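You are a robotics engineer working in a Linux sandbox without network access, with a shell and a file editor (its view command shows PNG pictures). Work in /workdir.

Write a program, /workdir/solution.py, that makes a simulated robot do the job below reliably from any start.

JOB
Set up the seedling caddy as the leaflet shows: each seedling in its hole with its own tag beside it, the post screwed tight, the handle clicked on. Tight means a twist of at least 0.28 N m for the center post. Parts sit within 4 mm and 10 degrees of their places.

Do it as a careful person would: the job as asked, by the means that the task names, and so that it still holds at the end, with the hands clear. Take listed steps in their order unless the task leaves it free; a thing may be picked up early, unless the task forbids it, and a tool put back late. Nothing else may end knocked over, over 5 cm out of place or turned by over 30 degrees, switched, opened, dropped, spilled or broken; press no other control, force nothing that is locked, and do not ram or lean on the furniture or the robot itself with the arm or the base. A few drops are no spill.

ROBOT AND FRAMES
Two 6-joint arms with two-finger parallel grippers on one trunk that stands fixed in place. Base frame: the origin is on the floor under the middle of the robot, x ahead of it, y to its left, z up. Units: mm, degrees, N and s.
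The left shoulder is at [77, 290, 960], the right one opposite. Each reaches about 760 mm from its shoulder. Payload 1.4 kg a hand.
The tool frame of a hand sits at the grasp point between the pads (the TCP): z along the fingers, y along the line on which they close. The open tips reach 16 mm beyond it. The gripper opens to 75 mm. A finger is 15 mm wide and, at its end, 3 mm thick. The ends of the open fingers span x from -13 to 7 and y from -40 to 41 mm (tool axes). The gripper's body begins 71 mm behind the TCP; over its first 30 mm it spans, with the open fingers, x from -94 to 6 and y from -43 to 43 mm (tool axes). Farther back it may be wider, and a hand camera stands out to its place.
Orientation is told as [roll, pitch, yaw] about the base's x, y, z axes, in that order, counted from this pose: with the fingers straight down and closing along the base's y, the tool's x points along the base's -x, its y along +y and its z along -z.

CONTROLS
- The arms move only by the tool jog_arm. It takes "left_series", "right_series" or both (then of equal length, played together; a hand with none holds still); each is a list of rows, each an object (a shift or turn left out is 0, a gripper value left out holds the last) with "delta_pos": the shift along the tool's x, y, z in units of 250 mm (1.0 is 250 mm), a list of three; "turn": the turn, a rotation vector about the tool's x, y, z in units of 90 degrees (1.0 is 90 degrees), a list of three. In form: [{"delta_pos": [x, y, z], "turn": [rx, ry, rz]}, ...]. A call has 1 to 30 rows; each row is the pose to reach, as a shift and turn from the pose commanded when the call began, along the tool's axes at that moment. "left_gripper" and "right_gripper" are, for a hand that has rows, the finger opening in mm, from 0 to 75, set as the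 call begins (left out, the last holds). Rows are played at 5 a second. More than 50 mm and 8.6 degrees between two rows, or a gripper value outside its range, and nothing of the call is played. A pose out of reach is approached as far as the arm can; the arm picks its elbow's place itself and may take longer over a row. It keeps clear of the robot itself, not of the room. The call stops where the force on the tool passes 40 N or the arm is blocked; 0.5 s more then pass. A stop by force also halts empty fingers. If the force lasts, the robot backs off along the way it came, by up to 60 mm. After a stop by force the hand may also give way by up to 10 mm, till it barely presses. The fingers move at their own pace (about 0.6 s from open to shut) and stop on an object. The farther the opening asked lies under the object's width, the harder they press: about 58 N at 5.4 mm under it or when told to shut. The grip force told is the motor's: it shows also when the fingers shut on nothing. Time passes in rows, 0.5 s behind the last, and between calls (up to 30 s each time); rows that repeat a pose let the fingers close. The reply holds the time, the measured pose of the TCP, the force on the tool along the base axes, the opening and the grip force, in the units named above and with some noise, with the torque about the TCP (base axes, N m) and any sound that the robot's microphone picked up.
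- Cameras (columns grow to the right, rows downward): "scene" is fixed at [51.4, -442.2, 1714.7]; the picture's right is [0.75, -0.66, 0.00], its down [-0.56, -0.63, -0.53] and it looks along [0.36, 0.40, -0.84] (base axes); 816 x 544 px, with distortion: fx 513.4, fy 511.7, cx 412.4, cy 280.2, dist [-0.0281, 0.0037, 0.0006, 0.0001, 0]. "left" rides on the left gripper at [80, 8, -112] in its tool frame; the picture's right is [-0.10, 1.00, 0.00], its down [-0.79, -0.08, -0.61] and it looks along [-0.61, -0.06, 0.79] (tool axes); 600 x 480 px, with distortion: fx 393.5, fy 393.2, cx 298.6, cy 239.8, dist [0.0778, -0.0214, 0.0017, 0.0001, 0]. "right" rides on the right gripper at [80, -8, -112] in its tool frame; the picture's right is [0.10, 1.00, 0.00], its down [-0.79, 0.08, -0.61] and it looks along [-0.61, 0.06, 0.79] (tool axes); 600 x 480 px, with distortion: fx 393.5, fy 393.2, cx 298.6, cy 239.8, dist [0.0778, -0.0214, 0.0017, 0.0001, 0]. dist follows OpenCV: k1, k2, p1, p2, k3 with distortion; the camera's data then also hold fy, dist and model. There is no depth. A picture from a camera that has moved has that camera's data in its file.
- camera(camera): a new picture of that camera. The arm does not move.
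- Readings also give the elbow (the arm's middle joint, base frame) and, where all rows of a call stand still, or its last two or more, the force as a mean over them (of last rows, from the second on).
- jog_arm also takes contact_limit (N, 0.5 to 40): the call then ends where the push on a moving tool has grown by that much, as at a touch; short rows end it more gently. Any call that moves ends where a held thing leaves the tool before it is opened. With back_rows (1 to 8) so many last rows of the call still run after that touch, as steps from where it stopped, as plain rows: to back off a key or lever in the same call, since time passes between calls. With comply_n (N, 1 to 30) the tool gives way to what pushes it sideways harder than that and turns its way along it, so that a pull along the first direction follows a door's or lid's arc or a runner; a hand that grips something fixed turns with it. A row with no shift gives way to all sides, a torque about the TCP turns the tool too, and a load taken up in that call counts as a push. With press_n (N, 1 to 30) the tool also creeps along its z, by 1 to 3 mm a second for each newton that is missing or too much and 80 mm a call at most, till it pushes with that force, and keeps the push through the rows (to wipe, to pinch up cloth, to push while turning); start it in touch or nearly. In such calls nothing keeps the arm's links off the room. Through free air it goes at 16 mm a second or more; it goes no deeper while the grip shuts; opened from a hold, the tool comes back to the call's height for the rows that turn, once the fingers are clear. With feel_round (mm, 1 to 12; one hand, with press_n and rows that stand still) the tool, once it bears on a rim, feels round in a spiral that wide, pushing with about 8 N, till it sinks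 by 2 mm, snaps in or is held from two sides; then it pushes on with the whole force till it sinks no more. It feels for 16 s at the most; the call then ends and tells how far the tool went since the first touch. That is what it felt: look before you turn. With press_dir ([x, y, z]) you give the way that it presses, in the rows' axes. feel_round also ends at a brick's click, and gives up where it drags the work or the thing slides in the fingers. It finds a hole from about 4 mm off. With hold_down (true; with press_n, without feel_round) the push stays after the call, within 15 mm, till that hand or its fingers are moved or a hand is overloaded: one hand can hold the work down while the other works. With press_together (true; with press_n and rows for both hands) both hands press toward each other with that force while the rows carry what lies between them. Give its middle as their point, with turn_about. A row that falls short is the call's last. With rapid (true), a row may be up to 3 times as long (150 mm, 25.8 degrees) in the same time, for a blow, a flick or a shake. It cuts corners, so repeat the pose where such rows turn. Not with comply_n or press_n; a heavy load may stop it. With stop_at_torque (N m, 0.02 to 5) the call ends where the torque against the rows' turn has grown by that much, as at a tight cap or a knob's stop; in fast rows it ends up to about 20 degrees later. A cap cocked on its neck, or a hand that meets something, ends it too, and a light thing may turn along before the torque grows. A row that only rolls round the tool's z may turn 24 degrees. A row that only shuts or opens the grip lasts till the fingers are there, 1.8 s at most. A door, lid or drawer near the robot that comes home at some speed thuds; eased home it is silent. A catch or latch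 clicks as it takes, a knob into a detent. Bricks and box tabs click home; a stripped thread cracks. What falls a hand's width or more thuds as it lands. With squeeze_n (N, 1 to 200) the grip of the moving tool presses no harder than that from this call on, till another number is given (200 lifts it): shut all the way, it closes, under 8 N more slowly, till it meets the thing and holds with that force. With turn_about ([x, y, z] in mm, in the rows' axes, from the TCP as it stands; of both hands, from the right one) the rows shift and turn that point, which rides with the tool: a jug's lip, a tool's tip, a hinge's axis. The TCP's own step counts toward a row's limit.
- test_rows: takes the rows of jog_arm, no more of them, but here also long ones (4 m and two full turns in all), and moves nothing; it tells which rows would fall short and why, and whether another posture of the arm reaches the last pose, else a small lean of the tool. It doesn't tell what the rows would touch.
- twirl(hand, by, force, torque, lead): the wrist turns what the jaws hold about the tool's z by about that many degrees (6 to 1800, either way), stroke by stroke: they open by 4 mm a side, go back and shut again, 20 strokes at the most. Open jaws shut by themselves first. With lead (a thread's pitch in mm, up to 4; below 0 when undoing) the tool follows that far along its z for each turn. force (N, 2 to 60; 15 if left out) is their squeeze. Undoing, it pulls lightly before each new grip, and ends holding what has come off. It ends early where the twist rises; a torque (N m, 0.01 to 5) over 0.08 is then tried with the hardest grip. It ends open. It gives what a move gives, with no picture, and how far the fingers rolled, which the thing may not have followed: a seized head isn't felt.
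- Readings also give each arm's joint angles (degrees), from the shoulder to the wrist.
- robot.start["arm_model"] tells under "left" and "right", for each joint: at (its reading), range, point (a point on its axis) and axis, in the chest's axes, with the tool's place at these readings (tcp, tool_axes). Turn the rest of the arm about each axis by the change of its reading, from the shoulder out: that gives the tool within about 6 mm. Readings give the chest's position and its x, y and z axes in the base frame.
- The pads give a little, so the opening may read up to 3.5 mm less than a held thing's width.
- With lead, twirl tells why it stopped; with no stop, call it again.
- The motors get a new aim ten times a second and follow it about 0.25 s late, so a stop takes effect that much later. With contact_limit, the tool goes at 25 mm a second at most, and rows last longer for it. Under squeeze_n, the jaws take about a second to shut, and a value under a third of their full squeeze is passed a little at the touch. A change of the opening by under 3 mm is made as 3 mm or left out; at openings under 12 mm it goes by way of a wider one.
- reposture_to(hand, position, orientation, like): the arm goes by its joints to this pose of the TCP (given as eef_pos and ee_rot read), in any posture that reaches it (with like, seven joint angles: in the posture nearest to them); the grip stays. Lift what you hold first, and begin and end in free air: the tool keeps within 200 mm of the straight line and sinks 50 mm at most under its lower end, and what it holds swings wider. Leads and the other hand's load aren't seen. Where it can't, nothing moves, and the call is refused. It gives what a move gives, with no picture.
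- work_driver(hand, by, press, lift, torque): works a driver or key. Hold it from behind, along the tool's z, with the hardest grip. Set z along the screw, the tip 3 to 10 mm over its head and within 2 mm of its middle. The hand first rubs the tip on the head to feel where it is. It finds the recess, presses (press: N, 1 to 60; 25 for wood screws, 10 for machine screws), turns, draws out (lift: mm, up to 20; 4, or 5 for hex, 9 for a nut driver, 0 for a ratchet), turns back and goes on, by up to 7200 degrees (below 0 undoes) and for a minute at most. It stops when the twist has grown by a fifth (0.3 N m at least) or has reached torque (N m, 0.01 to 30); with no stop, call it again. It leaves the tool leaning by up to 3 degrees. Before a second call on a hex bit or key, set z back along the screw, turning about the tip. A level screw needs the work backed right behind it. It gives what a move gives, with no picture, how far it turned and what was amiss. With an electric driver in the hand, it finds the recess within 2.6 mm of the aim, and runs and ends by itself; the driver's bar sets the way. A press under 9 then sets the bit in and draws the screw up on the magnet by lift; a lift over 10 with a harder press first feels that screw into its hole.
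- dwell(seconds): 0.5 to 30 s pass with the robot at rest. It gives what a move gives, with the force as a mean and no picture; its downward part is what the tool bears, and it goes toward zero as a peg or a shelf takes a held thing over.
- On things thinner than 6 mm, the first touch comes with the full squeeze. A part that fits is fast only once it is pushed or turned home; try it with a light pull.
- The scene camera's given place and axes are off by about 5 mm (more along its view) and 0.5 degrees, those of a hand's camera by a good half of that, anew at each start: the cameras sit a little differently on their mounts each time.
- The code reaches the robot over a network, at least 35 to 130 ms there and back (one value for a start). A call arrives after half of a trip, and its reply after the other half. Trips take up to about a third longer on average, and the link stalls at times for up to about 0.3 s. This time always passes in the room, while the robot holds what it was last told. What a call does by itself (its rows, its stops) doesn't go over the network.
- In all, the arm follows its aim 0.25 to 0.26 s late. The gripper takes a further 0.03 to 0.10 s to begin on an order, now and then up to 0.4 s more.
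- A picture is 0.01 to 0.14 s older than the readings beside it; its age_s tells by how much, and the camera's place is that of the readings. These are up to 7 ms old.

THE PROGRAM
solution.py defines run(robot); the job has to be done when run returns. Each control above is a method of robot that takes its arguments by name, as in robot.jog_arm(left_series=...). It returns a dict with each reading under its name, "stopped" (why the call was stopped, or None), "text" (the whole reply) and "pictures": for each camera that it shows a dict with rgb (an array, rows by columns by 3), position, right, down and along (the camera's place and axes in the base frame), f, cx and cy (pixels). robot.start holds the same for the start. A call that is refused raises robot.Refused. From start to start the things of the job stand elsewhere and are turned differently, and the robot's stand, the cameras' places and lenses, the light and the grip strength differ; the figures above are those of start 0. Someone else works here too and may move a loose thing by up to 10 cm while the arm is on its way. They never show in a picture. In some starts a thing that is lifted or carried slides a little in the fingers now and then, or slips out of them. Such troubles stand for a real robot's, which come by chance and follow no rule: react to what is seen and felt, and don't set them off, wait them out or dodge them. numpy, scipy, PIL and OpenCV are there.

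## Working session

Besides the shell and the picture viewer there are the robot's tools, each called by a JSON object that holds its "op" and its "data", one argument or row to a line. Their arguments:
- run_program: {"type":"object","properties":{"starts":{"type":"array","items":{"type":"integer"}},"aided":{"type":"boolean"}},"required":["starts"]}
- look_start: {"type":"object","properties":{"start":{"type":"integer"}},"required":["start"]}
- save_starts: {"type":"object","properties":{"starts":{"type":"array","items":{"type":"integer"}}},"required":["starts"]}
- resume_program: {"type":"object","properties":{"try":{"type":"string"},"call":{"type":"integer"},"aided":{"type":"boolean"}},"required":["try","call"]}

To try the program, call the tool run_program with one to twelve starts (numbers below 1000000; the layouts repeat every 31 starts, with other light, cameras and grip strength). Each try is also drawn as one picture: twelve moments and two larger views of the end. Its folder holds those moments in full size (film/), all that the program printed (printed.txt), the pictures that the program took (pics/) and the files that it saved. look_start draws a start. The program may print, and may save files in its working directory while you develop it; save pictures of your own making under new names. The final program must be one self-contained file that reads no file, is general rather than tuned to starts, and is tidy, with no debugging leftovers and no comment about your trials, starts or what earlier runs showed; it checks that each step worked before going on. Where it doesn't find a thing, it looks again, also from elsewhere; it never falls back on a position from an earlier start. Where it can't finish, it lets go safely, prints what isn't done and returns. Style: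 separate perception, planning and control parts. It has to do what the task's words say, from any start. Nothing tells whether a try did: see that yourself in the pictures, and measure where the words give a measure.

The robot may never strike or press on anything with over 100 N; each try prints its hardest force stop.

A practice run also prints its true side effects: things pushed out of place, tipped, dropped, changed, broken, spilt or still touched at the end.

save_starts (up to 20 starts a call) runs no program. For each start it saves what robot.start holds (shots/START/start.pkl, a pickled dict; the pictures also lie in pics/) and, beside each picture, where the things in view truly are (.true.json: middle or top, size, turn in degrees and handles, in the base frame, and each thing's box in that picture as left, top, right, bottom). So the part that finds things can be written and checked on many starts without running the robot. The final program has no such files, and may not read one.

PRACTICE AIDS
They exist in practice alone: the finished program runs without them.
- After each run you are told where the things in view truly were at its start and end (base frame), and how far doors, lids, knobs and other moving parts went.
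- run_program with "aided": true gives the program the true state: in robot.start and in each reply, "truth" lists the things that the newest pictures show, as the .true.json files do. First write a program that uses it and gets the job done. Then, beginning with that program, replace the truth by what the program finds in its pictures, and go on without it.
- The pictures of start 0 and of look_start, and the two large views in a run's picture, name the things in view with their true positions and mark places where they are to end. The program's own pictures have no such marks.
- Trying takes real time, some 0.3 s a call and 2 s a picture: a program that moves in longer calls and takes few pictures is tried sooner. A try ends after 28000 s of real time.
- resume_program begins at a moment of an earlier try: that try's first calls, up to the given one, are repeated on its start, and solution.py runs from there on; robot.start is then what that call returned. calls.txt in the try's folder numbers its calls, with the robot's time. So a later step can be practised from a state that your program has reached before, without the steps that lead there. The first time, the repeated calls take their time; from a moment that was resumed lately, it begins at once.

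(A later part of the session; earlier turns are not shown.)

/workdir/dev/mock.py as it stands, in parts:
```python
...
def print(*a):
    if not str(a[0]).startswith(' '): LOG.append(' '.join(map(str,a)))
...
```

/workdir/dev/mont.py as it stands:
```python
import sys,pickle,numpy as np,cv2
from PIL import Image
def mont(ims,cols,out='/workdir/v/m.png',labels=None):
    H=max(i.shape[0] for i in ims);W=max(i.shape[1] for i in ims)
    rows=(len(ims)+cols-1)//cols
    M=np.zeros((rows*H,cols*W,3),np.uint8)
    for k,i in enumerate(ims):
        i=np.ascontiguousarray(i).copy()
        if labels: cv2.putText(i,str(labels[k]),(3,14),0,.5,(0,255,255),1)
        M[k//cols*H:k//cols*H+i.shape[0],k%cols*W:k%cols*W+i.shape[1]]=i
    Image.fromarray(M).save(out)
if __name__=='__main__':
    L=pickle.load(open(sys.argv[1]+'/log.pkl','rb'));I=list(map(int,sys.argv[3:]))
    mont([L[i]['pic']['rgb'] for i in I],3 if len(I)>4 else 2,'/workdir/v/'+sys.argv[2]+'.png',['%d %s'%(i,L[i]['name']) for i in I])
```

{"op": "run_program", "data": {
  "starts": [248,249,250,251,252,253,254,255,256,257,258,259]
}}

```text
start 248: the program ran to its end; ended at 1521 s after 732 calls; force stops 0; side effects: none; picture: runs/055_start248/film.png
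truly, at the start (base frame, mm): cup plate middle [523.0, 423.0, 764.0], turned -77.0 degrees; collard seedling middle [599.0, -111.0, 794.0], turned -100.0 degrees; collard tag middle [409.0, -280.0, 778.0], turned -90.0 degrees; kohlrabi seedling middle [497.0, -116.0, 794.0], turned -176.0 degrees; kohlrabi tag middle [359.0, -280.0, 778.0], turned -90.0 degrees; mustard seedling middle [599.0, -195.0, 795.0], turned -88.0 degrees; mustard tag middle [359.0, -110.0, 778.0], turned -90.0 degrees; mustard seedling middle [520.0, -314.0, 795.0], turned 35.0 degrees; mustard tag middle [409.0, -195.0, 778.0], turned -90.0 degrees; collard seedling middle [504.0, -196.0, 794.0], turned -88.0 degrees; collard tag middle [409.0, -110.0, 778.0], turned -90.0 degrees; kohlrabi seedling middle [596.0, -346.0, 794.0], turned -92.0 degrees; kohlrabi tag middle [359.0, -195.0, 778.0], turned -90.0 degrees; center post middle [308.0, 291.0, 757.0], turned 135.0 degrees; carry handle middle [343.0, 375.0, 761.0], turned -35.0 degrees; caddy board middle [494.0, 80.0, 754.0], turned -90.0 degrees
truly, at the end (base frame, mm): cup plate middle [516.0, 79.0, 783.0], turned -90.0 degrees; collard seedling middle [473.0, 159.0, 798.0], turned -120.0 degrees; collard tag middle [601.0, 78.0, 808.0], turned -90.0 degrees; kohlrabi seedling middle [473.0, 77.0, 798.0], turned -91.0 degrees; kohlrabi tag middle [600.0, -1.0, 808.0], turned -90.0 degrees; mustard seedling middle [560.0, 157.0, 799.0], turned -68.0 degrees; mustard tag middle [599.0, 158.0, 808.0], turned -90.0 degrees; mustard seedling middle [473.0, 0.0, 799.0], turned -3.0 degrees; mustard tag middle [430.0, 0.0, 808.0], turned -89.0 degrees; collard seedling middle [560.0, 78.0, 798.0], turned -133.0 degrees; collard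 tag middle [432.0, 160.0, 808.0], turned -92.0 degrees; kohlrabi seedling middle [558.0, -1.0, 798.0], turned -106.0 degrees; kohlrabi tag middle [431.0, 80.0, 808.0], turned -90.0 degrees; center post middle [517.0, 79.0, 851.0], turned -141.0 degrees; carry handle middle [517.0, 79.0, 911.0], turned 90.0 degrees
The caddy is set up.

start 249: the program ran to its end; ended at 1575 s after 793 calls; force stops 0; side effects: none; picture: runs/055_start249/film.png
truly, at the start (base frame, mm): cup plate middle [594.0, 429.0, 764.0], turned -15.0 degrees; collard seedling middle [599.0, -110.0, 794.0], turned -100.0 degrees; collard tag middle [409.0, -280.0, 778.0], turned -90.0 degrees; kohlrabi seedling middle [473.0, -118.0, 794.0], turned 106.0 degrees; kohlrabi tag middle [359.0, -280.0, 778.0], turned -90.0 degrees; mustard seedling middle [599.0, -195.0, 795.0], turned -88.0 degrees; mustard tag middle [359.0, -110.0, 778.0], turned -90.0 degrees; mustard seedling middle [473.0, -307.0, 795.0], turned 134.0 degrees; mustard tag middle [409.0, -195.0, 778.0], turned -90.0 degrees; collard seedling middle [527.0, -216.0, 794.0], turned -170.0 degrees; collard tag middle [409.0, -110.0, 778.0], turned -90.0 degrees; kohlrabi seedling middle [577.0, -422.0, 764.0], turned 5.0 degrees; kohlrabi tag middle [359.0, -195.0, 778.0], turned -90.0 degrees; center post middle [356.0, 272.0, 762.0], turned -4.0 degrees; carry handle middle [376.0, 344.0, 761.0], turned -178.0 degrees; caddy board middle [494.0, 80.0, 754.0], turned -90.0 degrees
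truly, at the end (base frame, mm): cup plate middle [515.0, 80.0, 783.0], turned -91.0 degrees; collard seedling middle [472.0, 160.0, 798.0], turned -64.0 degrees; collard tag middle [601.0, 79.0, 808.0], turned -90.0 degrees; kohlrabi seedling middle [472.0, 82.0, 798.0], turned 85.0 degrees; kohlrabi tag middle [599.0, 0.0, 808.0], turned -90.0 degrees; mustard seedling middle [559.0, 161.0, 799.0], turned -120.0 degrees; mustard tag middle [599.0, 160.0, 808.0], turned -91.0 degrees; mustard seedling middle [473.0, 2.0, 799.0], turned 8.0 degrees; mustard tag middle [429.0, 2.0, 808.0], turned -90.0 degrees; collard seedling middle [559.0, 80.0, 798.0], turned -126.0 degrees; collard tag middle [432.0, 161.0, 808.0], turned -91.0 degrees; kohlrabi seedling middle [558.0, 1.0, 798.0], turned 130.0 degrees; kohlrabi tag middle [431.0, 81.0, 808.0], turned -90.0 degrees; center post middle [516.0, 80.0, 851.0], turned -141.0 degrees; carry handle middle [516.0, 80.0, 911.0], turned 89.0 degrees
Trouble: the mustard seedling is not where it was
Trouble: the collard seedling is not where it was
Trouble: the post does not go in
The caddy is set up.

start 250: the program ran to its end; ended at 1707 s after 841 calls; force stops 0; side effects: none; picture: runs/055_start250/film.png
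truly, at the start (base frame, mm): cup plate middle [564.0, 384.0, 764.0], turned -90.0 degrees; collard seedling middle [649.0, -110.0, 794.0], turned -100.0 degrees; collard tag middle [459.0, -280.0, 778.0], turned -90.0 degrees; kohlrabi seedling middle [569.0, -92.0, 794.0], turned 113.0 degrees; kohlrabi tag middle [409.0, -280.0, 778.0], turned -90.0 degrees; mustard seedling middle [673.0, -206.0, 795.0], turned -93.0 degrees; mustard tag middle [409.0, -110.0, 778.0], turned -90.0 degrees; mustard seedling middle [568.0, -295.0, 795.0], turned -122.0 degrees; mustard tag middle [459.0, -195.0, 778.0], turned -90.0 degrees; collard seedling middle [510.0, -188.0, 794.0], turned 27.0 degrees; collard tag middle [459.0, -110.0, 778.0], turned -90.0 degrees; kohlrabi seedling middle [672.0, -314.0, 794.0], turned -126.0 degrees; kohlrabi tag middle [409.0, -195.0, 778.0], turned -90.0 degrees; center post middle [430.0, 305.0, 762.0], turned -77.0 degrees; carry handle middle [349.0, 442.0, 751.0], turned 91.0 degrees; caddy board middle [544.0, 80.0, 754.0], turned -90.0 degrees
truly, at the end (base frame, mm): cup plate middle [542.0, 78.0, 783.0], turned -92.0 degrees; collard seedling middle [501.0, 158.0, 798.0], turned -79.0 degrees; collard tag middle [625.0, 75.0, 808.0], turned -92.0 degrees; kohlrabi seedling middle [499.0, 79.0, 798.0], turned 132.0 degrees; kohlrabi tag middle [622.0, -4.0, 808.0], turned -92.0 degrees; mustard seedling middle [497.0, -1.0, 799.0], turned -103.0 degrees; mustard tag middle [631.0, 155.0, 808.0], turned -91.0 degrees; mustard seedling middle [586.0, 157.0, 799.0], turned -150.0 degrees; mustard tag middle [453.0, 1.0, 808.0], turned -92.0 degrees; collard seedling middle [586.0, 79.0, 798.0], turned 27.0 degrees; collard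 tag middle [457.0, 161.0, 808.0], turned -92.0 degrees; kohlrabi seedling middle [582.0, -3.0, 798.0], turned -129.0 degrees; kohlrabi tag middle [455.0, 81.0, 808.0], turned -92.0 degrees; center post middle [542.0, 78.0, 851.0], turned -147.0 degrees; carry handle middle [542.0, 78.0, 911.0], turned 88.0 degrees
Trouble: the hand has no clear way
Trouble: there is no way to bring the mustard tag to its place
Trouble: there is no way to bring the mustard tag to its place
Trouble: there is no way to bring the mustard tag to its place
Trouble: there is no way to bring the mustard tag to its place
Trouble: there is no way to bring the mustard tag to its place
The caddy is set up.

start 251: the program ran to its end; ended at 1521 s after 726 calls; force stops 0; side effects: none; picture: runs/055_start251/film.png
truly, at the start (base frame, mm): cup plate middle [466.0, 354.0, 764.0], turned -170.0 degrees; collard seedling middle [581.0, -172.0, 794.0], turned -98.0 degrees; collard tag middle [359.0, -330.0, 778.0], turned -90.0 degrees; kohlrabi seedling middle [410.0, -172.0, 794.0], turned 18.0 degrees; kohlrabi tag middle [309.0, -330.0, 778.0], turned -90.0 degrees; mustard seedling middle [549.0, -245.0, 795.0], turned -88.0 degrees; mustard tag middle [309.0, -160.0, 778.0], turned -90.0 degrees; mustard seedling middle [476.0, -330.0, 795.0], turned -80.0 degrees; mustard tag middle [359.0, -245.0, 778.0], turned -90.0 degrees; collard seedling middle [454.0, -246.0, 794.0], turned -88.0 degrees; collard tag middle [359.0, -160.0, 778.0], turned -90.0 degrees; kohlrabi seedling middle [549.0, -330.0, 794.0], turned -76.0 degrees; kohlrabi tag middle [309.0, -245.0, 778.0], turned -90.0 degrees; center post middle [295.0, 210.0, 762.0], turned -71.0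 degrees; carry handle middle [256.0, 309.0, 755.0], turned -78.0 degrees; caddy board middle [444.0, 30.0, 754.0], turned -90.0 degrees
truly, at the end (base frame, mm): cup plate middle [464.0, 32.0, 783.0], turned -90.0 degrees; collard seedling middle [420.0, 111.0, 798.0], turned -29.0 degrees; collard tag middle [549.0, 33.0, 808.0], turned -90.0 degrees; kohlrabi seedling middle [422.0, 33.0, 798.0], turned -47.0 degrees; kohlrabi tag middle [549.0, -47.0, 808.0], turned -90.0 degrees; mustard seedling middle [507.0, 111.0, 799.0], turned -61.0 degrees; mustard tag middle [548.0, 112.0, 808.0], turned -90.0 degrees; mustard seedling middle [421.0, -48.0, 799.0], turned -94.0 degrees; mustard tag middle [379.0, -49.0, 808.0], turned -91.0 degrees; collard seedling middle [505.0, 31.0, 798.0], turned -139.0 degrees; collard tag middle [379.0, 111.0, 808.0], turned -89.0 degrees; kohlrabi seedling middle [508.0, -47.0, 798.0], turned -86.0 degrees; kohlrabi tag middle [378.0, 31.0, 808.0], turned -90.0 degrees; center post middle [464.0, 32.0, 851.0], turned 23.0 degrees; carry handle middle [464.0, 32.0, 911.0], turned 92.0 degrees
Trouble: the post does not go down into its place
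Trouble: the post does not go down into its place
The caddy is set up.

start 252: the program ran to its end; ended at 1350 s after 663 calls; force stops 0; side effects: none; picture: runs/055_start252/film.png
truly, at the start (base frame, mm): cup plate middle [488.0, 419.0, 764.0], turned 6.0 degrees; collard seedling middle [499.0, -110.0, 794.0], turned -100.0 degrees; collard tag middle [309.0, -280.0, 778.0], turned -90.0 degrees; kohlrabi seedling middle [382.0, -105.0, 794.0], turned -21.0 degrees; kohlrabi tag middle [259.0, -280.0, 778.0], turned -90.0 degrees; mustard seedling middle [499.0, -195.0, 795.0], turned -88.0 degrees; mustard tag middle [259.0, -110.0, 778.0], turned -90.0 degrees; mustard seedling middle [419.0, -290.0, 795.0], turned 4.0 degrees; mustard tag middle [309.0, -195.0, 778.0], turned -90.0 degrees; collard seedling middle [368.0, -199.0, 794.0], turned 48.0 degrees; collard tag middle [309.0, -110.0, 778.0], turned -90.0 degrees; kohlrabi seedling middle [532.0, -335.0, 794.0], turned -149.0 degrees; kohlrabi tag middle [259.0, -195.0, 778.0], turned -90.0 degrees; center post middle [277.0, 354.0, 762.0], turned 150.0 degrees; carry handle middle [255.0, 457.0, 761.0], turned 141.0 degrees; green drip tray middle [414.0, 80.0, 780.0], turned -90.0 degrees
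truly, at the end (base frame, mm): cup plate middle [413.0, 82.0, 783.0], turned -91.0 degrees; collard seedling middle [371.0, 162.0, 798.0], turned -118.0 degrees; collard tag middle [498.0, 81.0, 808.0], turned -91.0 degrees; kohlrabi seedling middle [371.0, 82.0, 798.0], turned -64.0 degrees; kohlrabi tag middle [497.0, 2.0, 808.0], turned -91.0 degrees; mustard seedling middle [456.0, 162.0, 799.0], turned -118.0 degrees; mustard tag middle [499.0, 160.0, 808.0], turned -90.0 degrees; mustard seedling middle [370.0, 3.0, 799.0], turned -74.0 degrees; mustard tag middle [328.0, 3.0, 808.0], turned -90.0 degrees; collard seedling middle [455.0, 81.0, 798.0], turned -16.0 degrees; collard tag middle [329.0, 162.0, 808.0], turned -91.0 degrees; kohlrabi seedling middle [456.0, 2.0, 798.0], turned 121.0 degrees; kohlrabi tag middle [327.0, 83.0, 808.0], turned -91.0 degrees; center post middle [413.0, 81.0, 851.0], turned 55.0 degrees; carry handle middle [413.0, 81.0, 911.0], turned 89.0 degrees; dosing cup middle [604.0, -680.0, 925.0], turned -90.0 degrees
The caddy is set up.

start 253: the program ran to its end; ended at 1536 s after 715 calls; force stops 0; side effects: none; picture: runs/055_start253/film.png
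truly, at the start (base frame, mm): cup plate middle [583.0, 499.0, 763.0], turned 92.0 degrees; collard seedling middle [599.0, -61.0, 794.0], turned -100.0 degrees; collard tag middle [409.0, -230.0, 778.0], turned -90.0 degrees; kohlrabi seedling middle [497.0, -39.0, 794.0], turned -64.0 degrees; kohlrabi tag middle [359.0, -230.0, 778.0], turned -90.0 degrees; mustard seedling middle [602.0, -175.0, 795.0], turned -104.0 degrees; mustard tag middle [359.0, -60.0, 778.0], turned -90.0 degrees; mustard seedling middle [469.0, -266.0, 795.0], turned -54.0 degrees; mustard tag middle [409.0, -145.0, 778.0], turned -90.0 degrees; collard seedling middle [477.0, -147.0, 794.0], turned 95.0 degrees; collard tag middle [409.0, -60.0, 778.0], turned -90.0 degrees; kohlrabi seedling middle [581.0, -367.0, 763.0], turned -43.0 degrees; kohlrabi tag middle [359.0, -145.0, 778.0], turned -90.0 degrees; center post middle [331.0, 378.0, 759.0], turned 154.0 degrees; carry handle middle [325.0, 449.0, 761.0], turned 140.0 degrees; caddy board middle [494.0, 130.0, 754.0], turned -90.0 degrees
truly, at the end (base frame, mm): cup plate middle [518.0, 130.0, 783.0], turned 89.0 degrees; collard tag middle [603.0, 129.0, 808.0], turned -91.0 degrees; kohlrabi seedling middle [474.0, 130.0, 798.0], turned -9.0 degrees; kohlrabi tag middle [602.0, 49.0, 808.0], turned -91.0 degrees; mustard seedling middle [562.0, 209.0, 799.0], turned -109.0 degrees; mustard tag middle [604.0, 209.0, 808.0], turned -90.0 degrees; mustard seedling middle [473.0, 51.0, 799.0], turned 44.0 degrees; mustard tag middle [432.0, 52.0, 808.0], turned -90.0 degrees; collard seedling middle [561.0, 129.0, 798.0], turned 128.0 degrees; collard tag middle [434.0, 211.0, 808.0], turned -91.0 degrees; kohlrabi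 seedling middle [560.0, 51.0, 798.0], turned 27.0 degrees; kohlrabi tag middle [433.0, 131.0, 808.0], turned -91.0 degrees; center post middle [518.0, 130.0, 851.0], turned 57.0 degrees; carry handle middle [518.0, 130.0, 911.0], turned 89.0 degrees
The caddy is set up.

start 254: the program ran to its end; ended at 1403 s after 667 calls; force stops 0; side effects: none; picture: runs/055_start254/film.png
truly, at the start (base frame, mm): cup plate middle [442.0, 510.0, 764.0], turned 176.0 degrees; collard seedling middle [498.0, 6.0, 794.0], turned -37.0 degrees; collard tag middle [309.0, -180.0, 778.0], turned -90.0 degrees; kohlrabi seedling middle [404.0, -10.0, 794.0], turned -100.0 degrees; kohlrabi tag middle [259.0, -180.0, 778.0], turned -90.0 degrees; mustard seedling middle [497.0, -78.0, 795.0], turned 27.0 degrees; mustard tag middle [259.0, -10.0, 778.0], turned -90.0 degrees; mustard seedling middle [374.0, -215.0, 795.0], turned 98.0 degrees; mustard tag middle [309.0, -95.0, 778.0], turned -90.0 degrees; collard seedling middle [375.0, -129.0, 794.0], turned -14.0 degrees; collard tag middle [309.0, -10.0, 778.0], turned -90.0 degrees; kohlrabi tag middle [259.0, -95.0, 778.0], turned -90.0 degrees; center post middle [257.0, 441.0, 762.0], turned 115.0 degrees; carry handle middle [254.0, 570.0, 761.0], turned -37.0 degrees; green drip tray middle [414.0, 180.0, 780.0], turned -90.0 degrees; caddy board middle [394.0, 180.0, 754.0], turned -90.0 degrees
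truly, at the end (base frame, mm): cup plate middle [412.0, 181.0, 783.0], turned 90.0 degrees; collard seedling middle [369.0, 261.0, 798.0], turned 16.0 degrees; collard tag middle [500.0, 180.0, 808.0], turned -90.0 degrees; kohlrabi seedling middle [369.0, 181.0, 798.0], turned -163.0 degrees; kohlrabi tag middle [497.0, 100.0, 808.0], turned -91.0 degrees; mustard seedling middle [455.0, 262.0, 799.0], turned 39.0 degrees; mustard tag middle [498.0, 260.0, 808.0], turned -91.0 degrees; mustard seedling middle [367.0, 101.0, 799.0], turned 151.0 degrees; mustard tag middle [329.0, 102.0, 808.0], turned -90.0 degrees; collard seedling middle [454.0, 182.0, 798.0], turned 116.0 degrees; collard tag middle [328.0, 262.0, 808.0], turned -90.0 degrees; kohlrabi seedling middle [454.0, 100.0, 798.0], turned -7.0 degrees; kohlrabi tag middle [327.0, 182.0, 808.0], turned -90.0 degrees; center post middle [413.0, 181.0, 851.0], turned 77.0 degrees; carry handle middle [413.0, 181.0, 911.0], turned 88.0 degrees; dosing cup middle [604.0, -580.0, 925.0], turned -90.0 degrees
Trouble: the left arm stopped: stopped in row 10 (left hand): the held thing left the tool; the commanded pose is now the measured one
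Trouble: the left arm stopped: it cannot get there
The caddy is set up.

start 255: the program ran to its end; ended at 1516 s after 716 calls; force stops 0; side effects: none; picture: runs/055_start255/film.png
truly, at the start (base frame, mm): cup plate middle [557.0, 289.0, 764.0], turned -83.0 degrees; collard seedling middle [660.0, -213.0, 794.0], turned 90.0 degrees; collard tag middle [459.0, -380.0, 778.0], turned -90.0 degrees; kohlrabi seedling middle [554.0, -210.0, 794.0], turned -100.0 degrees; kohlrabi tag middle [409.0, -380.0, 778.0], turned -90.0 degrees; mustard seedling middle [679.0, -339.0, 795.0], turned -70.0 degrees; mustard tag middle [409.0, -210.0, 778.0], turned -90.0 degrees; mustard seedling middle [601.0, -372.0, 795.0], turned -82.0 degrees; mustard tag middle [459.0, -295.0, 778.0], turned -90.0 degrees; collard seedling middle [554.0, -296.0, 794.0], turned -88.0 degrees; collard tag middle [459.0, -210.0, 778.0], turned -90.0 degrees; kohlrabi seedling middle [617.0, -522.0, 764.0], turned -2.0 degrees; kohlrabi tag middle [409.0, -295.0, 778.0], turned -90.0 degrees; center post middle [360.0, 196.0, 757.0], turned -104.0 degrees; carry handle middle [404.0, 364.0, 761.0], turned 94.0 degrees; caddy board middle [544.0, -20.0, 754.0], turned -90.0 degrees
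truly, at the end (base frame, mm): cup plate middle [545.0, -16.0, 783.0], turned -89.0 degrees; collard seedling middle [501.0, 63.0, 798.0], turned 133.0 degrees; collard tag middle [628.0, -15.0, 808.0], turned -89.0 degrees; kohlrabi seedling middle [590.0, -97.0, 798.0], turned -16.0 degrees; kohlrabi tag middle [628.0, -95.0, 808.0], turned -89.0 degrees; mustard seedling middle [587.0, 64.0, 799.0], turned -45.0 degrees; mustard tag middle [458.0, -97.0, 808.0], turned -89.0 degrees; mustard seedling middle [502.0, -98.0, 799.0], turned -84.0 degrees; mustard tag middle [627.0, 65.0, 808.0], turned -89.0 degrees; collard seedling middle [588.0, -17.0, 798.0], turned 32.0 degrees; collard tag middle [457.0, 63.0, 808.0], turned -89.0 degrees; kohlrabi seedling middle [502.0, -17.0, 798.0], turned 98.0 degrees; kohlrabi tag middle [458.0, -17.0, 808.0], turned -89.0 degrees; center post middle [545.0, -17.0, 851.0], turned 65.0 degrees; carry handle middle [545.0, -17.0, 911.0], turned 90.0 degrees
The caddy is set up.

start 256: the program ran to its end; ended at 1448 s after 717 calls; force stops 0; side effects: none; picture: runs/055_start256/film.png
truly, at the start (base frame, mm): cup plate middle [494.0, 365.0, 764.0], turned -90.0 degrees; collard seedling middle [549.0, -111.0, 794.0], turned -100.0 degrees; collard tag middle [359.0, -280.0, 778.0], turned -90.0 degrees; kohlrabi seedling middle [404.0, -124.0, 794.0], turned 105.0 degrees; kohlrabi tag middle [309.0, -280.0, 778.0], turned -90.0 degrees; mustard seedling middle [549.0, -195.0, 795.0], turned -88.0 degrees; mustard tag middle [309.0, -110.0, 778.0], turned -90.0 degrees; mustard seedling middle [442.0, -289.0, 795.0], turned -112.0 degrees; mustard tag middle [359.0, -195.0, 778.0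], turned -90.0 degrees; collard seedling middle [454.0, -196.0, 794.0], turned -88.0 degrees; collard tag middle [359.0, -110.0, 778.0], turned -90.0 degrees; kohlrabi seedling middle [539.0, -419.0, 764.0], turned 3.0 degrees; kohlrabi tag middle [309.0, -195.0, 778.0], turned -90.0 degrees; center post middle [318.0, 335.0, 762.0], turned 137.0 degrees; carry handle middle [338.0, 494.0, 761.0], turned -153.0 degrees; caddy board middle [444.0, 80.0, 754.0], turned -90.0 degrees
truly, at the end (base frame, mm): cup plate middle [464.0, 82.0, 783.0], turned 90.0 degrees; collard seedling middle [422.0, 161.0, 798.0], turned -54.0 degrees; collard tag middle [550.0, 81.0, 808.0], turned -90.0 degrees; kohlrabi seedling middle [420.0, 82.0, 798.0], turned 106.0 degrees; kohlrabi tag middle [547.0, 1.0, 808.0], turned -90.0 degrees; mustard seedling middle [508.0, 162.0, 799.0], turned -54.0 degrees; mustard tag middle [550.0, 162.0, 808.0], turned -90.0 degrees; mustard seedling middle [422.0, 1.0, 799.0], turned -34.0 degrees; mustard tag middle [377.0, 2.0, 808.0], turned -90.0 degrees; collard seedling middle [506.0, 83.0, 798.0], turned -157.0 degrees; collard tag middle [380.0, 162.0, 808.0], turned -90.0 degrees; kohlrabi seedling middle [505.0, 1.0, 798.0], turned 163.0 degrees; kohlrabi tag middle [377.0, 82.0, 808.0], turned -90.0 degrees; center post middle [465.0, 82.0, 851.0], turned 89.0 degrees; carry handle middle [465.0, 82.0, 911.0], turned 88.0 degrees
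The caddy is set up.

start 257: the program ran to its end; ended at 1476 s after 739 calls; force stops 0; side effects: none; picture: runs/055_start257/film.png
truly, at the start (base frame, mm): cup plate middle [544.0, 365.0, 764.0], turned -90.0 degrees; collard seedling middle [599.0, -111.0, 794.0], turned -100.0 degrees; collard tag middle [409.0, -280.0, 778.0], turned -90.0 degrees; kohlrabi seedling middle [519.0, -91.0, 794.0], turned -47.0 degrees; kohlrabi tag middle [359.0, -280.0, 778.0], turned -90.0 degrees; mustard seedling middle [613.0, -199.0, 795.0], turned -36.0 degrees; mustard tag middle [359.0, -110.0, 778.0], turned -90.0 degrees; mustard seedling middle [515.0, -260.0, 795.0], turned -79.0 degrees; mustard tag middle [409.0, -195.0, 778.0], turned -90.0 degrees; collard seedling middle [529.0, -181.0, 794.0], turned 7.0 degrees; collard tag middle [409.0, -110.0, 778.0], turned -90.0 degrees; kohlrabi seedling middle [599.0, -346.0, 794.0], turned -23.0 degrees; kohlrabi tag middle [359.0, -195.0, 778.0], turned -90.0 degrees; center post middle [306.0, 360.0, 752.0], turned 162.0 degrees; carry handle middle [355.0, 432.0, 761.0], turned -136.0 degrees; caddy board middle [494.0, 80.0, 754.0], turned -90.0 degrees
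truly, at the end (base frame, mm): cup plate middle [514.0, 80.0, 783.0], turned -91.0 degrees; collard seedling middle [473.0, 159.0, 798.0], turned -57.0 degrees; collard tag middle [600.0, 78.0, 808.0], turned -91.0 degrees; kohlrabi seedling middle [472.0, 79.0, 798.0], turned -44.0 degrees; kohlrabi tag middle [599.0, -1.0, 808.0], turned -91.0 degrees; mustard seedling middle [558.0, 159.0, 799.0], turned -57.0 degrees; mustard tag middle [601.0, 159.0, 808.0], turned -91.0 degrees; mustard seedling middle [471.0, 0.0, 799.0], turned -71.0 degrees; mustard tag middle [426.0, 1.0, 808.0], turned -91.0 degrees; collard seedling middle [559.0, 80.0, 798.0], turned 44.0 degrees; collard tag middle [431.0, 161.0, 808.0], turned -92.0 degrees; kohlrabi seedling middle [558.0, -1.0, 798.0], turned -41.0 degrees; kohlrabi tag middle [430.0, 81.0, 808.0], turned -91.0 degrees; center post middle [515.0, 80.0, 851.0], turned 67.0 degrees; carry handle middle [515.0, 80.0, 911.0], turned 88.0 degrees
The caddy is set up.

start 258: the program ran to its end; ended at 1686 s after 814 calls; force stops 0; side effects: none; picture: runs/055_start258/film.png
truly, at the start (base frame, mm): cup plate middle [456.0, 464.0, 761.0], turned -180.0 degrees; collard seedling middle [499.0, -111.0, 794.0], turned -100.0 degrees; collard tag middle [309.0, -280.0, 778.0], turned -90.0 degrees; kohlrabi seedling middle [359.0, -100.0, 794.0], turned -167.0 degrees; kohlrabi tag middle [259.0, -280.0, 778.0], turned -90.0 degrees; mustard seedling middle [499.0, -195.0, 795.0], turned -88.0 degrees; mustard tag middle [259.0, -110.0, 778.0], turned -90.0 degrees; mustard seedling middle [381.0, -278.0, 795.0], turned -158.0 degrees; mustard tag middle [309.0, -195.0, 778.0],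 turned -90.0 degrees; collard seedling middle [360.0, -195.0, 794.0], turned -82.0 degrees; collard tag middle [309.0, -110.0, 778.0], turned -90.0 degrees; kohlrabi seedling middle [509.0, -299.0, 794.0], turned 32.0 degrees; kohlrabi tag middle [259.0, -195.0, 778.0], turned -90.0 degrees; center post middle [269.0, 290.0, 803.0], turned -90.0 degrees; carry handle middle [240.0, 376.0, 761.0], turned -62.0 degrees; caddy board middle [394.0, 80.0, 754.0], turned -90.0 degrees
truly, at the end (base frame, mm): cup plate middle [414.0, 82.0, 783.0], turned 90.0 degrees; collard seedling middle [372.0, 163.0, 798.0], turned -23.0 degrees; collard tag middle [498.0, 81.0, 808.0], turned -91.0 degrees; kohlrabi seedling middle [370.0, 83.0, 798.0], turned 141.0 degrees; kohlrabi tag middle [499.0, 2.0, 808.0], turned -91.0 degrees; mustard seedling middle [457.0, 162.0, 799.0], turned 5.0 degrees; mustard tag middle [500.0, 161.0, 808.0], turned -90.0 degrees; mustard seedling middle [368.0, 2.0, 799.0], turned -155.0 degrees; mustard tag middle [328.0, 2.0, 808.0], turned -90.0 degrees; collard seedling middle [457.0, 80.0, 798.0], turned -56.0 degrees; collard tag middle [330.0, 162.0, 808.0], turned -90.0 degrees; kohlrabi seedling middle [457.0, 3.0, 798.0], turned 38.0 degrees; kohlrabi tag middle [328.0, 83.0, 808.0], turned -90.0 degrees; center post middle [414.0, 83.0, 851.0], turned 51.0 degrees; carry handle middle [414.0, 83.0, 911.0], turned 88.0 degrees; dosing cup middle [604.0, -680.0, 925.0], turned -90.0 degrees
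Trouble: the left arm stopped: it cannot get there
Trouble: the post is not where it was
Trouble: the post is not where it was
Trouble: the post is not where it was
Trouble: the post is not where it was
Trouble: the post is not where it was
The caddy is set up.

start 259: the program ran to its end; ended at 1410 s after 680 calls; force stops 0; side effects: none; picture: runs/055_start259/film.png
truly, at the start (base frame, mm): cup plate middle [494.0, 365.0, 764.0], turned -90.0 degrees; collard seedling middle [549.0, -111.0, 794.0], turned -100.0 degrees; collard tag middle [359.0, -280.0, 778.0], turned -90.0 degrees; kohlrabi seedling middle [417.0, -98.0, 794.0], turned 7.0 degrees; kohlrabi tag middle [309.0, -280.0, 778.0], turned -90.0 degrees; mustard seedling middle [549.0, -195.0, 795.0], turned -88.0 degrees; mustard tag middle [309.0, -110.0, 778.0], turned -90.0 degrees; mustard seedling middle [458.0, -318.0, 795.0], turned -10.0 degrees; mustard tag middle [359.0, -195.0, 778.0], turned -90.0 degrees; collard seedling middle [454.0, -196.0, 794.0], turned -88.0 degrees; collard tag middle [359.0, -110.0, 778.0], turned -90.0 degrees; kohlrabi seedling middle [549.0, -280.0, 794.0], turned -76.0 degrees; kohlrabi tag middle [309.0, -195.0, 778.0], turned -90.0 degrees; center post middle [270.0, 310.0, 759.0], turned -127.0 degrees; carry handle middle [294.0, 436.0, 761.0], turned -18.0 degrees; caddy board middle [444.0, 80.0, 754.0], turned -90.0 degrees
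truly, at the end (base frame, mm): cup plate middle [465.0, 83.0, 783.0], turned 90.0 degrees; collard seedling middle [422.0, 162.0, 798.0], turned -94.0 degrees; collard tag middle [551.0, 83.0, 808.0], turned -91.0 degrees; kohlrabi seedling middle [423.0, 83.0, 798.0], turned -56.0 degrees; kohlrabi tag middle [551.0, 2.0, 808.0], turned -90.0 degrees; mustard seedling middle [509.0, 162.0, 799.0], turned -39.0 degrees; mustard tag middle [550.0, 162.0, 808.0], turned -90.0 degrees; mustard seedling middle [420.0, 2.0, 799.0], turned -153.0 degrees; mustard tag middle [380.0, 3.0, 808.0], turned -89.0 degrees; collard seedling middle [507.0, 82.0, 798.0], turned -100.0 degrees; collard tag middle [380.0, 163.0, 808.0], turned -89.0 degrees; kohlrabi seedling middle [508.0, 1.0, 798.0], turned -42.0 degrees; kohlrabi tag middle [380.0, 83.0, 808.0], turned -90.0 degrees; center post middle [465.0, 82.0, 851.0], turned 120.0 degrees; carry handle middle [465.0, 82.0, 911.0], turned 90.0 degrees
Trouble: the mustard seedling is not where it was
The caddy is set up.
```

```bash
cd /workdir && ls runs/055_start250 runs/055_start250/film; cmp solution.py dev/sol.py && echo same; cat dev/pm.py; grep -n "^LEAFLET\|^SOCKETS" -A1 dev/src/*
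```

```text
runs/055_start250:
calls.txt
film
film.png
pics
printed.txt
solution.py

runs/055_start250/film:
00_0s.png
01_51s.png
02_97s.png
03_165s.png
04_261s.png
05_404s.png
06_560s.png
07_735s.png
08_913s.png
09_1128s.png
10_1395s.png
11_1707s.png
same
import sys,glob,numpy as np,cv2
from PIL import Image
from mont import mont
run=sys.argv[1];ims=[];L=[]
for n in sys.argv[2:]:
    f=[f for f in glob.glob('/workdir/runs/%s/pics/%03d_*.png'%(run,int(n)))][0]
    im=np.array(Image.open(f).convert('RGB'))[:380];L.append(f.split('/')[-1][:-4])
    ims.append(im if len(sys.argv)<=8 else cv2.resize(im,None,fx=.75,fy=.75,interpolation=cv2.INTER_AREA))
mont(ims,2 if len(ims)<=6 else 3,labels=L)
dev/src/20_shapes.py:14:LEAFLET = {(43, 80): "mustard", (43, 0): "collard", (43, -80): "kohlrabi",
dev/src/20_shapes.py-15-           (-43, 80): "collard", (-43, 0): "kohlrabi", (-43, -80): "mustard"}
dev/src/20_shapes.py:16:SOCKETS = {(85 * np.sign(x), y): kind for (x, y), kind in LEAFLET.items()}
dev/src/20_shapes.py-17-TAG_HOLDERS = [(x, y) for x in (-155, -105) for y in (-190, -275, -360)]
--
dev/src/20_shapes.py:305:LEAFLET_FACE = np.array([(x, y, z) for x, z in ((190, -10), (295, 260)) for y in (-345, 180)], float)
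dev/src/20_shapes.py-306-TRUNK = Shape("trunk", [Solid(box((-200, 170), (-440, 440), (745, 860))),
```

View /workdir/runs/055_start250/film.png

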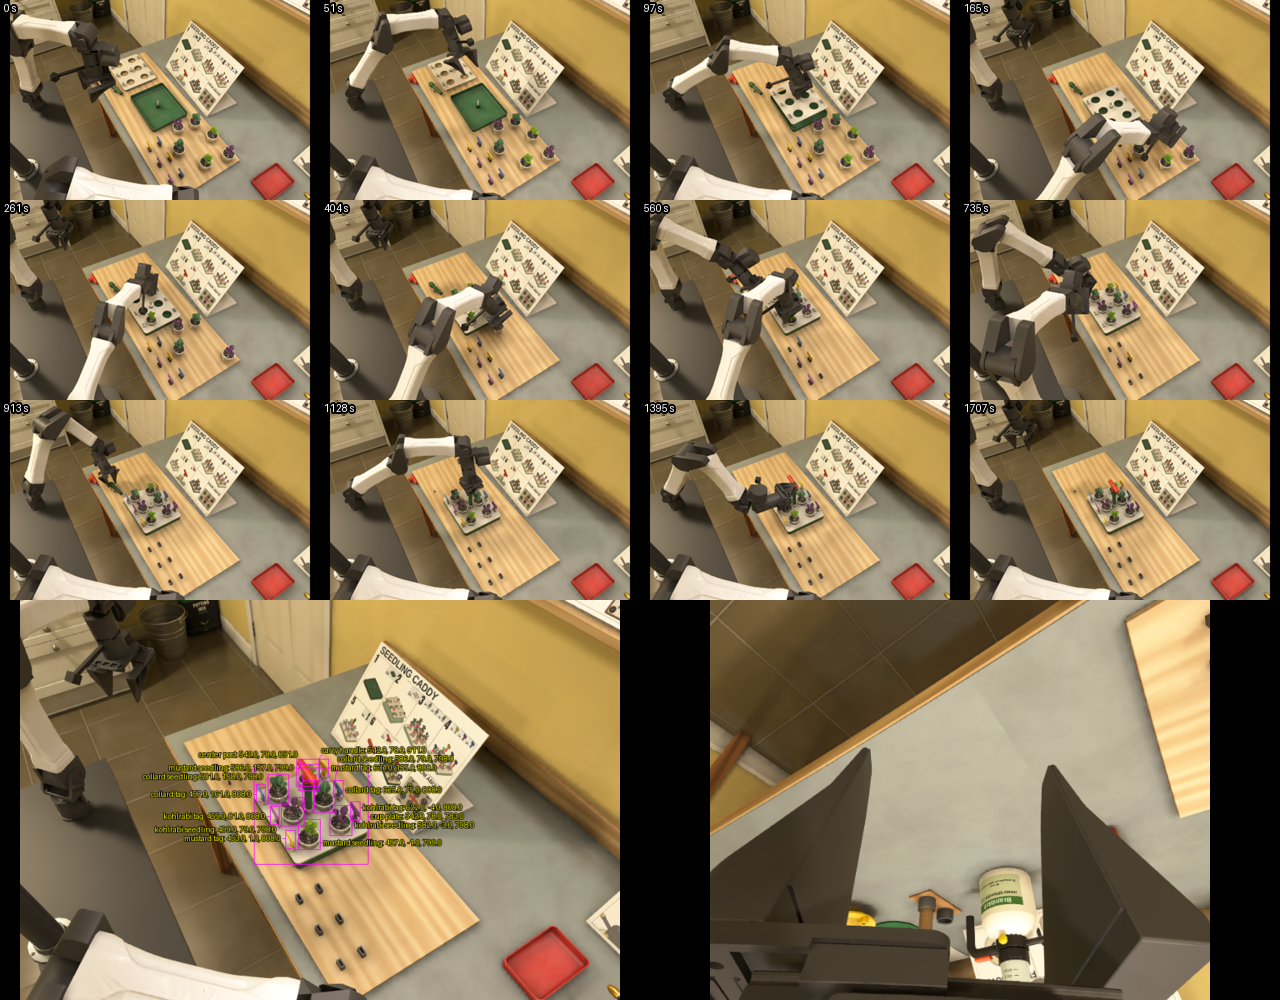

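```bash
cd /workdir/dev && cat > chk.py <<'EOF'
import sys,numpy as np
L={(43,80):'m',(43,0):'c',(43,-80):'k',(-43,80):'c',(-43,0):'k',(-43,-80):'m'}
for line in open(sys.argv[1]):
    if not line.strip(): continue
    n,rest=line.split(':');items=[i.split() for i in rest.split(';')]
    D=[(i[0],np.array(list(map(float,i[1:])))) for i in items]
    P=dict(D)['P'];yaw=np.radians((P[3]+90+90)%180-90);c,s=np.cos(yaw),np.sin(yaw);R=np.array([[c,-s],[s,c]])
    worst={};used=set()
    for name,v in D:
        q=R.T@(v[:2]-P[:2])
        if name in 'PO' or name=='H': d=np.hypot(*q);k=name
        else:
            k='tag' if name[1]=='t' else 'cup'
            cands=[((85*np.sign(x) if k=='tag' else x),y) for (x,y),kk in L.items() if kk==name[0]]
            at=min(cands,key=lambda a:np.hypot(*(q-a)));d=np.hypot(*(q-at));used.add(at)
        worst[k]=max(worst.get(k,0),round(float(d),1))
    print(n,worst,'places filled',len(used))
EOF
cat > e055.txt <<'EOF'
248: P 516 79 783 -90; cs 473 159; ct 601 78; ks 473 77; kt 600 -1; ms 560 157; mt 599 158; ms 473 0; mt 430 0; cs 560 78; ct 432 160; ks 558 -1; kt 431 80; O 517 79; H 517 79
249: P 515 80 783 -91; cs 472 160; ct 601 79; ks 472 82; kt 599 0; ms 559 161; mt 599 160; ms 473 2; mt 429 2; cs 559 80; ct 432 161; ks 558 1; kt 431 81; O 516 80; H 516 80
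250: P 542 78 783 -92; cs 501 158; ct 625 75; ks 499 79; kt 622 -4; ms 497 -1; mt 631 155; ms 586 157; mt 453 1; cs 586 79; ct 457 161; ks 582 -3; kt 455 81; O 542 78; H 542 78
251: P 464 32 783 -90; cs 420 111; ct 549 33; ks 422 33; kt 549 -47; ms 507 111; mt 548 112; ms 421 -48; mt 379 -49; cs 505 31; ct 379 111; ks 508 -47; kt 378 31; O 464 32; H 464 32
252: P 413 82 783 -91; cs 371 162; ct 498 81; ks 371 82; kt 497 2; ms 456 162; mt 499 160; ms 370 3; mt 328 3; cs 455 81; ct 329 162; ks 456 2; kt 327 83; O 413 81; H 413 81
253: P 518 130 783 89; ct 603 129; ks 474 130; kt 602 49; ms 562 209; mt 604 209; ms 473 51; mt 432 52; cs 561 129; ct 434 211; ks 560 51; kt 433 131; O 518 130; H 518 130
254: P 412 181 783 90; cs 369 261; ct 500 180; ks 369 181; kt 497 100; ms 455 262; mt 498 260; ms 367 101; mt 329 102; cs 454 182; ct 328 262; ks 454 100; kt 327 182; O 413 181; H 413 181
255: P 545 -16 783 -89; cs 501 63; ct 628 -15; ks 590 -97; kt 628 -95; ms 587 64; mt 458 -97; ms 502 -98; mt 627 65; cs 588 -17; ct 457 63; ks 502 -17; kt 458 -17; O 545 -17; H 545 -17
256: P 464 82 783 90; cs 422 161; ct 550 81; ks 420 82; kt 547 1; ms 508 162; mt 550 162; ms 422 1; mt 377 2; cs 506 83; ct 380 162; ks 505 1; kt 377 82; O 465 82; H 465 82
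257: P 514 80 783 -91; cs 473 159; ct 600 78; ks 472 79; kt 599 -1; ms 558 159; mt 601 159; ms 471 0; mt 426 1; cs 559 80; ct 431 161; ks 558 -1; kt 430 81; O 515 80; H 515 80
258: P 414 82 783 90; cs 372 163; ct 498 81; ks 370 83; kt 499 2; ms 457 162; mt 500 161; ms 368 2; mt 328 2; cs 457 80; ct 330 162; ks 457 3; kt 328 83; O 414 83; H 414 83
259: P 465 83 783 90; cs 422 162; ct 551 83; ks 423 83; kt 551 2; ms 509 162; mt 550 162; ms 420 2; mt 380 3; cs 507 82; ct 380 163; ks 508 1; kt 380 83; O 465 82; H 465 82
EOF
python3 chk.py e055.txt; ls ../runs/055_start253/pics | tail -8
```

```text
248 {'P': 0, 'cup': 2.2, 'tag': 2.2, 'O': 1.0, 'H': 1.0} places filled 12
249 {'P': 0, 'cup': 2.7, 'tag': 2.8, 'O': 1.0, 'H': 1.0} places filled 12
250 {'P': 0, 'cup': 2.7, 'tag': 2.8, 'O': 0, 'H': 0} places filled 12
251 {'P': 0, 'cup': 2.2, 'tag': 1.4, 'O': 0, 'H': 0} places filled 12
252 {'P': 0, 'cup': 1.6, 'tag': 1.5, 'O': 1.0, 'H': 1.0} places filled 12
253 {'P': 0, 'tag': 0.6, 'cup': 1.8, 'O': 0, 'H': 0} places filled 11
254 {'P': 0, 'cup': 2.0, 'tag': 3.2, 'O': 1.0, 'H': 1.0} places filled 12
255 {'P': 0, 'cup': 1.9, 'tag': 3.4, 'O': 1.0, 'H': 1.0} places filled 12
256 {'P': 0, 'cup': 2.2, 'tag': 2.2, 'O': 1.0, 'H': 1.0} places filled 12
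257 {'P': 0, 'cup': 2.4, 'tag': 1.7, 'O': 1.0, 'H': 1.0} places filled 12
258 {'P': 0, 'cup': 3.0, 'tag': 1.4, 'O': 1.0, 'H': 1.0} places filled 12
259 {'P': 0, 'cup': 2.2, 'tag': 1.4, 'O': 1.0, 'H': 1.0} places filled 12
771_left.json
771_left.png
773_left.json
773_left.png
775_left.json
775_left.png
777_left.json
777_left.png
```

View /workdir/runs/055_start253/film.png

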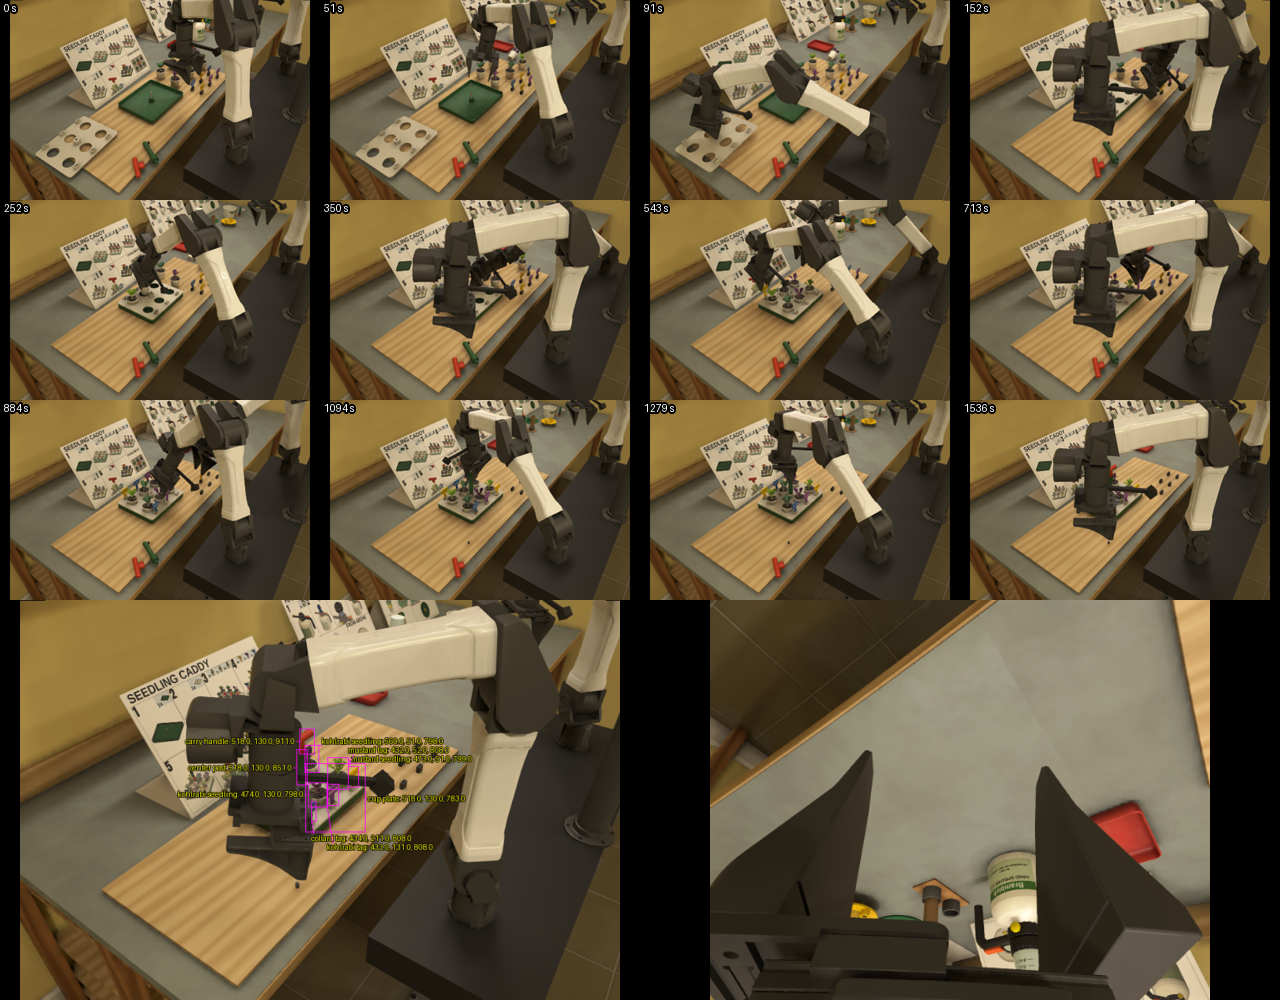

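```bash
cd /workdir/dev && for s in 253 254 255; do ls ../runs/055_start$s/pics/*.png | tail -7 | xargs -n1 basename | tr '\n' ' '; echo; done; cat > lastpics.py <<'EOF'
import sys,glob,numpy as np
from PIL import Image
from mont import mont
ims=[];L=[]
k=int(sys.argv[1])
for run in sys.argv[2:]:
    for f in sorted(glob.glob('/workdir/runs/%s/pics/*.png'%run),key=lambda f:int(f.split('/')[-1].split('_')[0]))[-k:]:
        ims.append(np.array(Image.open(f).convert('RGB'))[:380]);L.append(run[-3:]+' '+f.split('/')[-1][:-4])
mont(ims,3,labels=L)
EOF
python3 lastpics.py 3 055_start253 055_start254 055_start255
```

```text
752_right.png 756_left.png 768_left.png 771_left.png 773_left.png 775_left.png 777_left.png 
703_left.png 704_right.png 709_left.png 718_left.png 721_left.png 723_left.png 725_left.png 
766_right.png 768_right.png 770_right.png 772_right.png 774_right.png 776_right.png 778_right.png 
```

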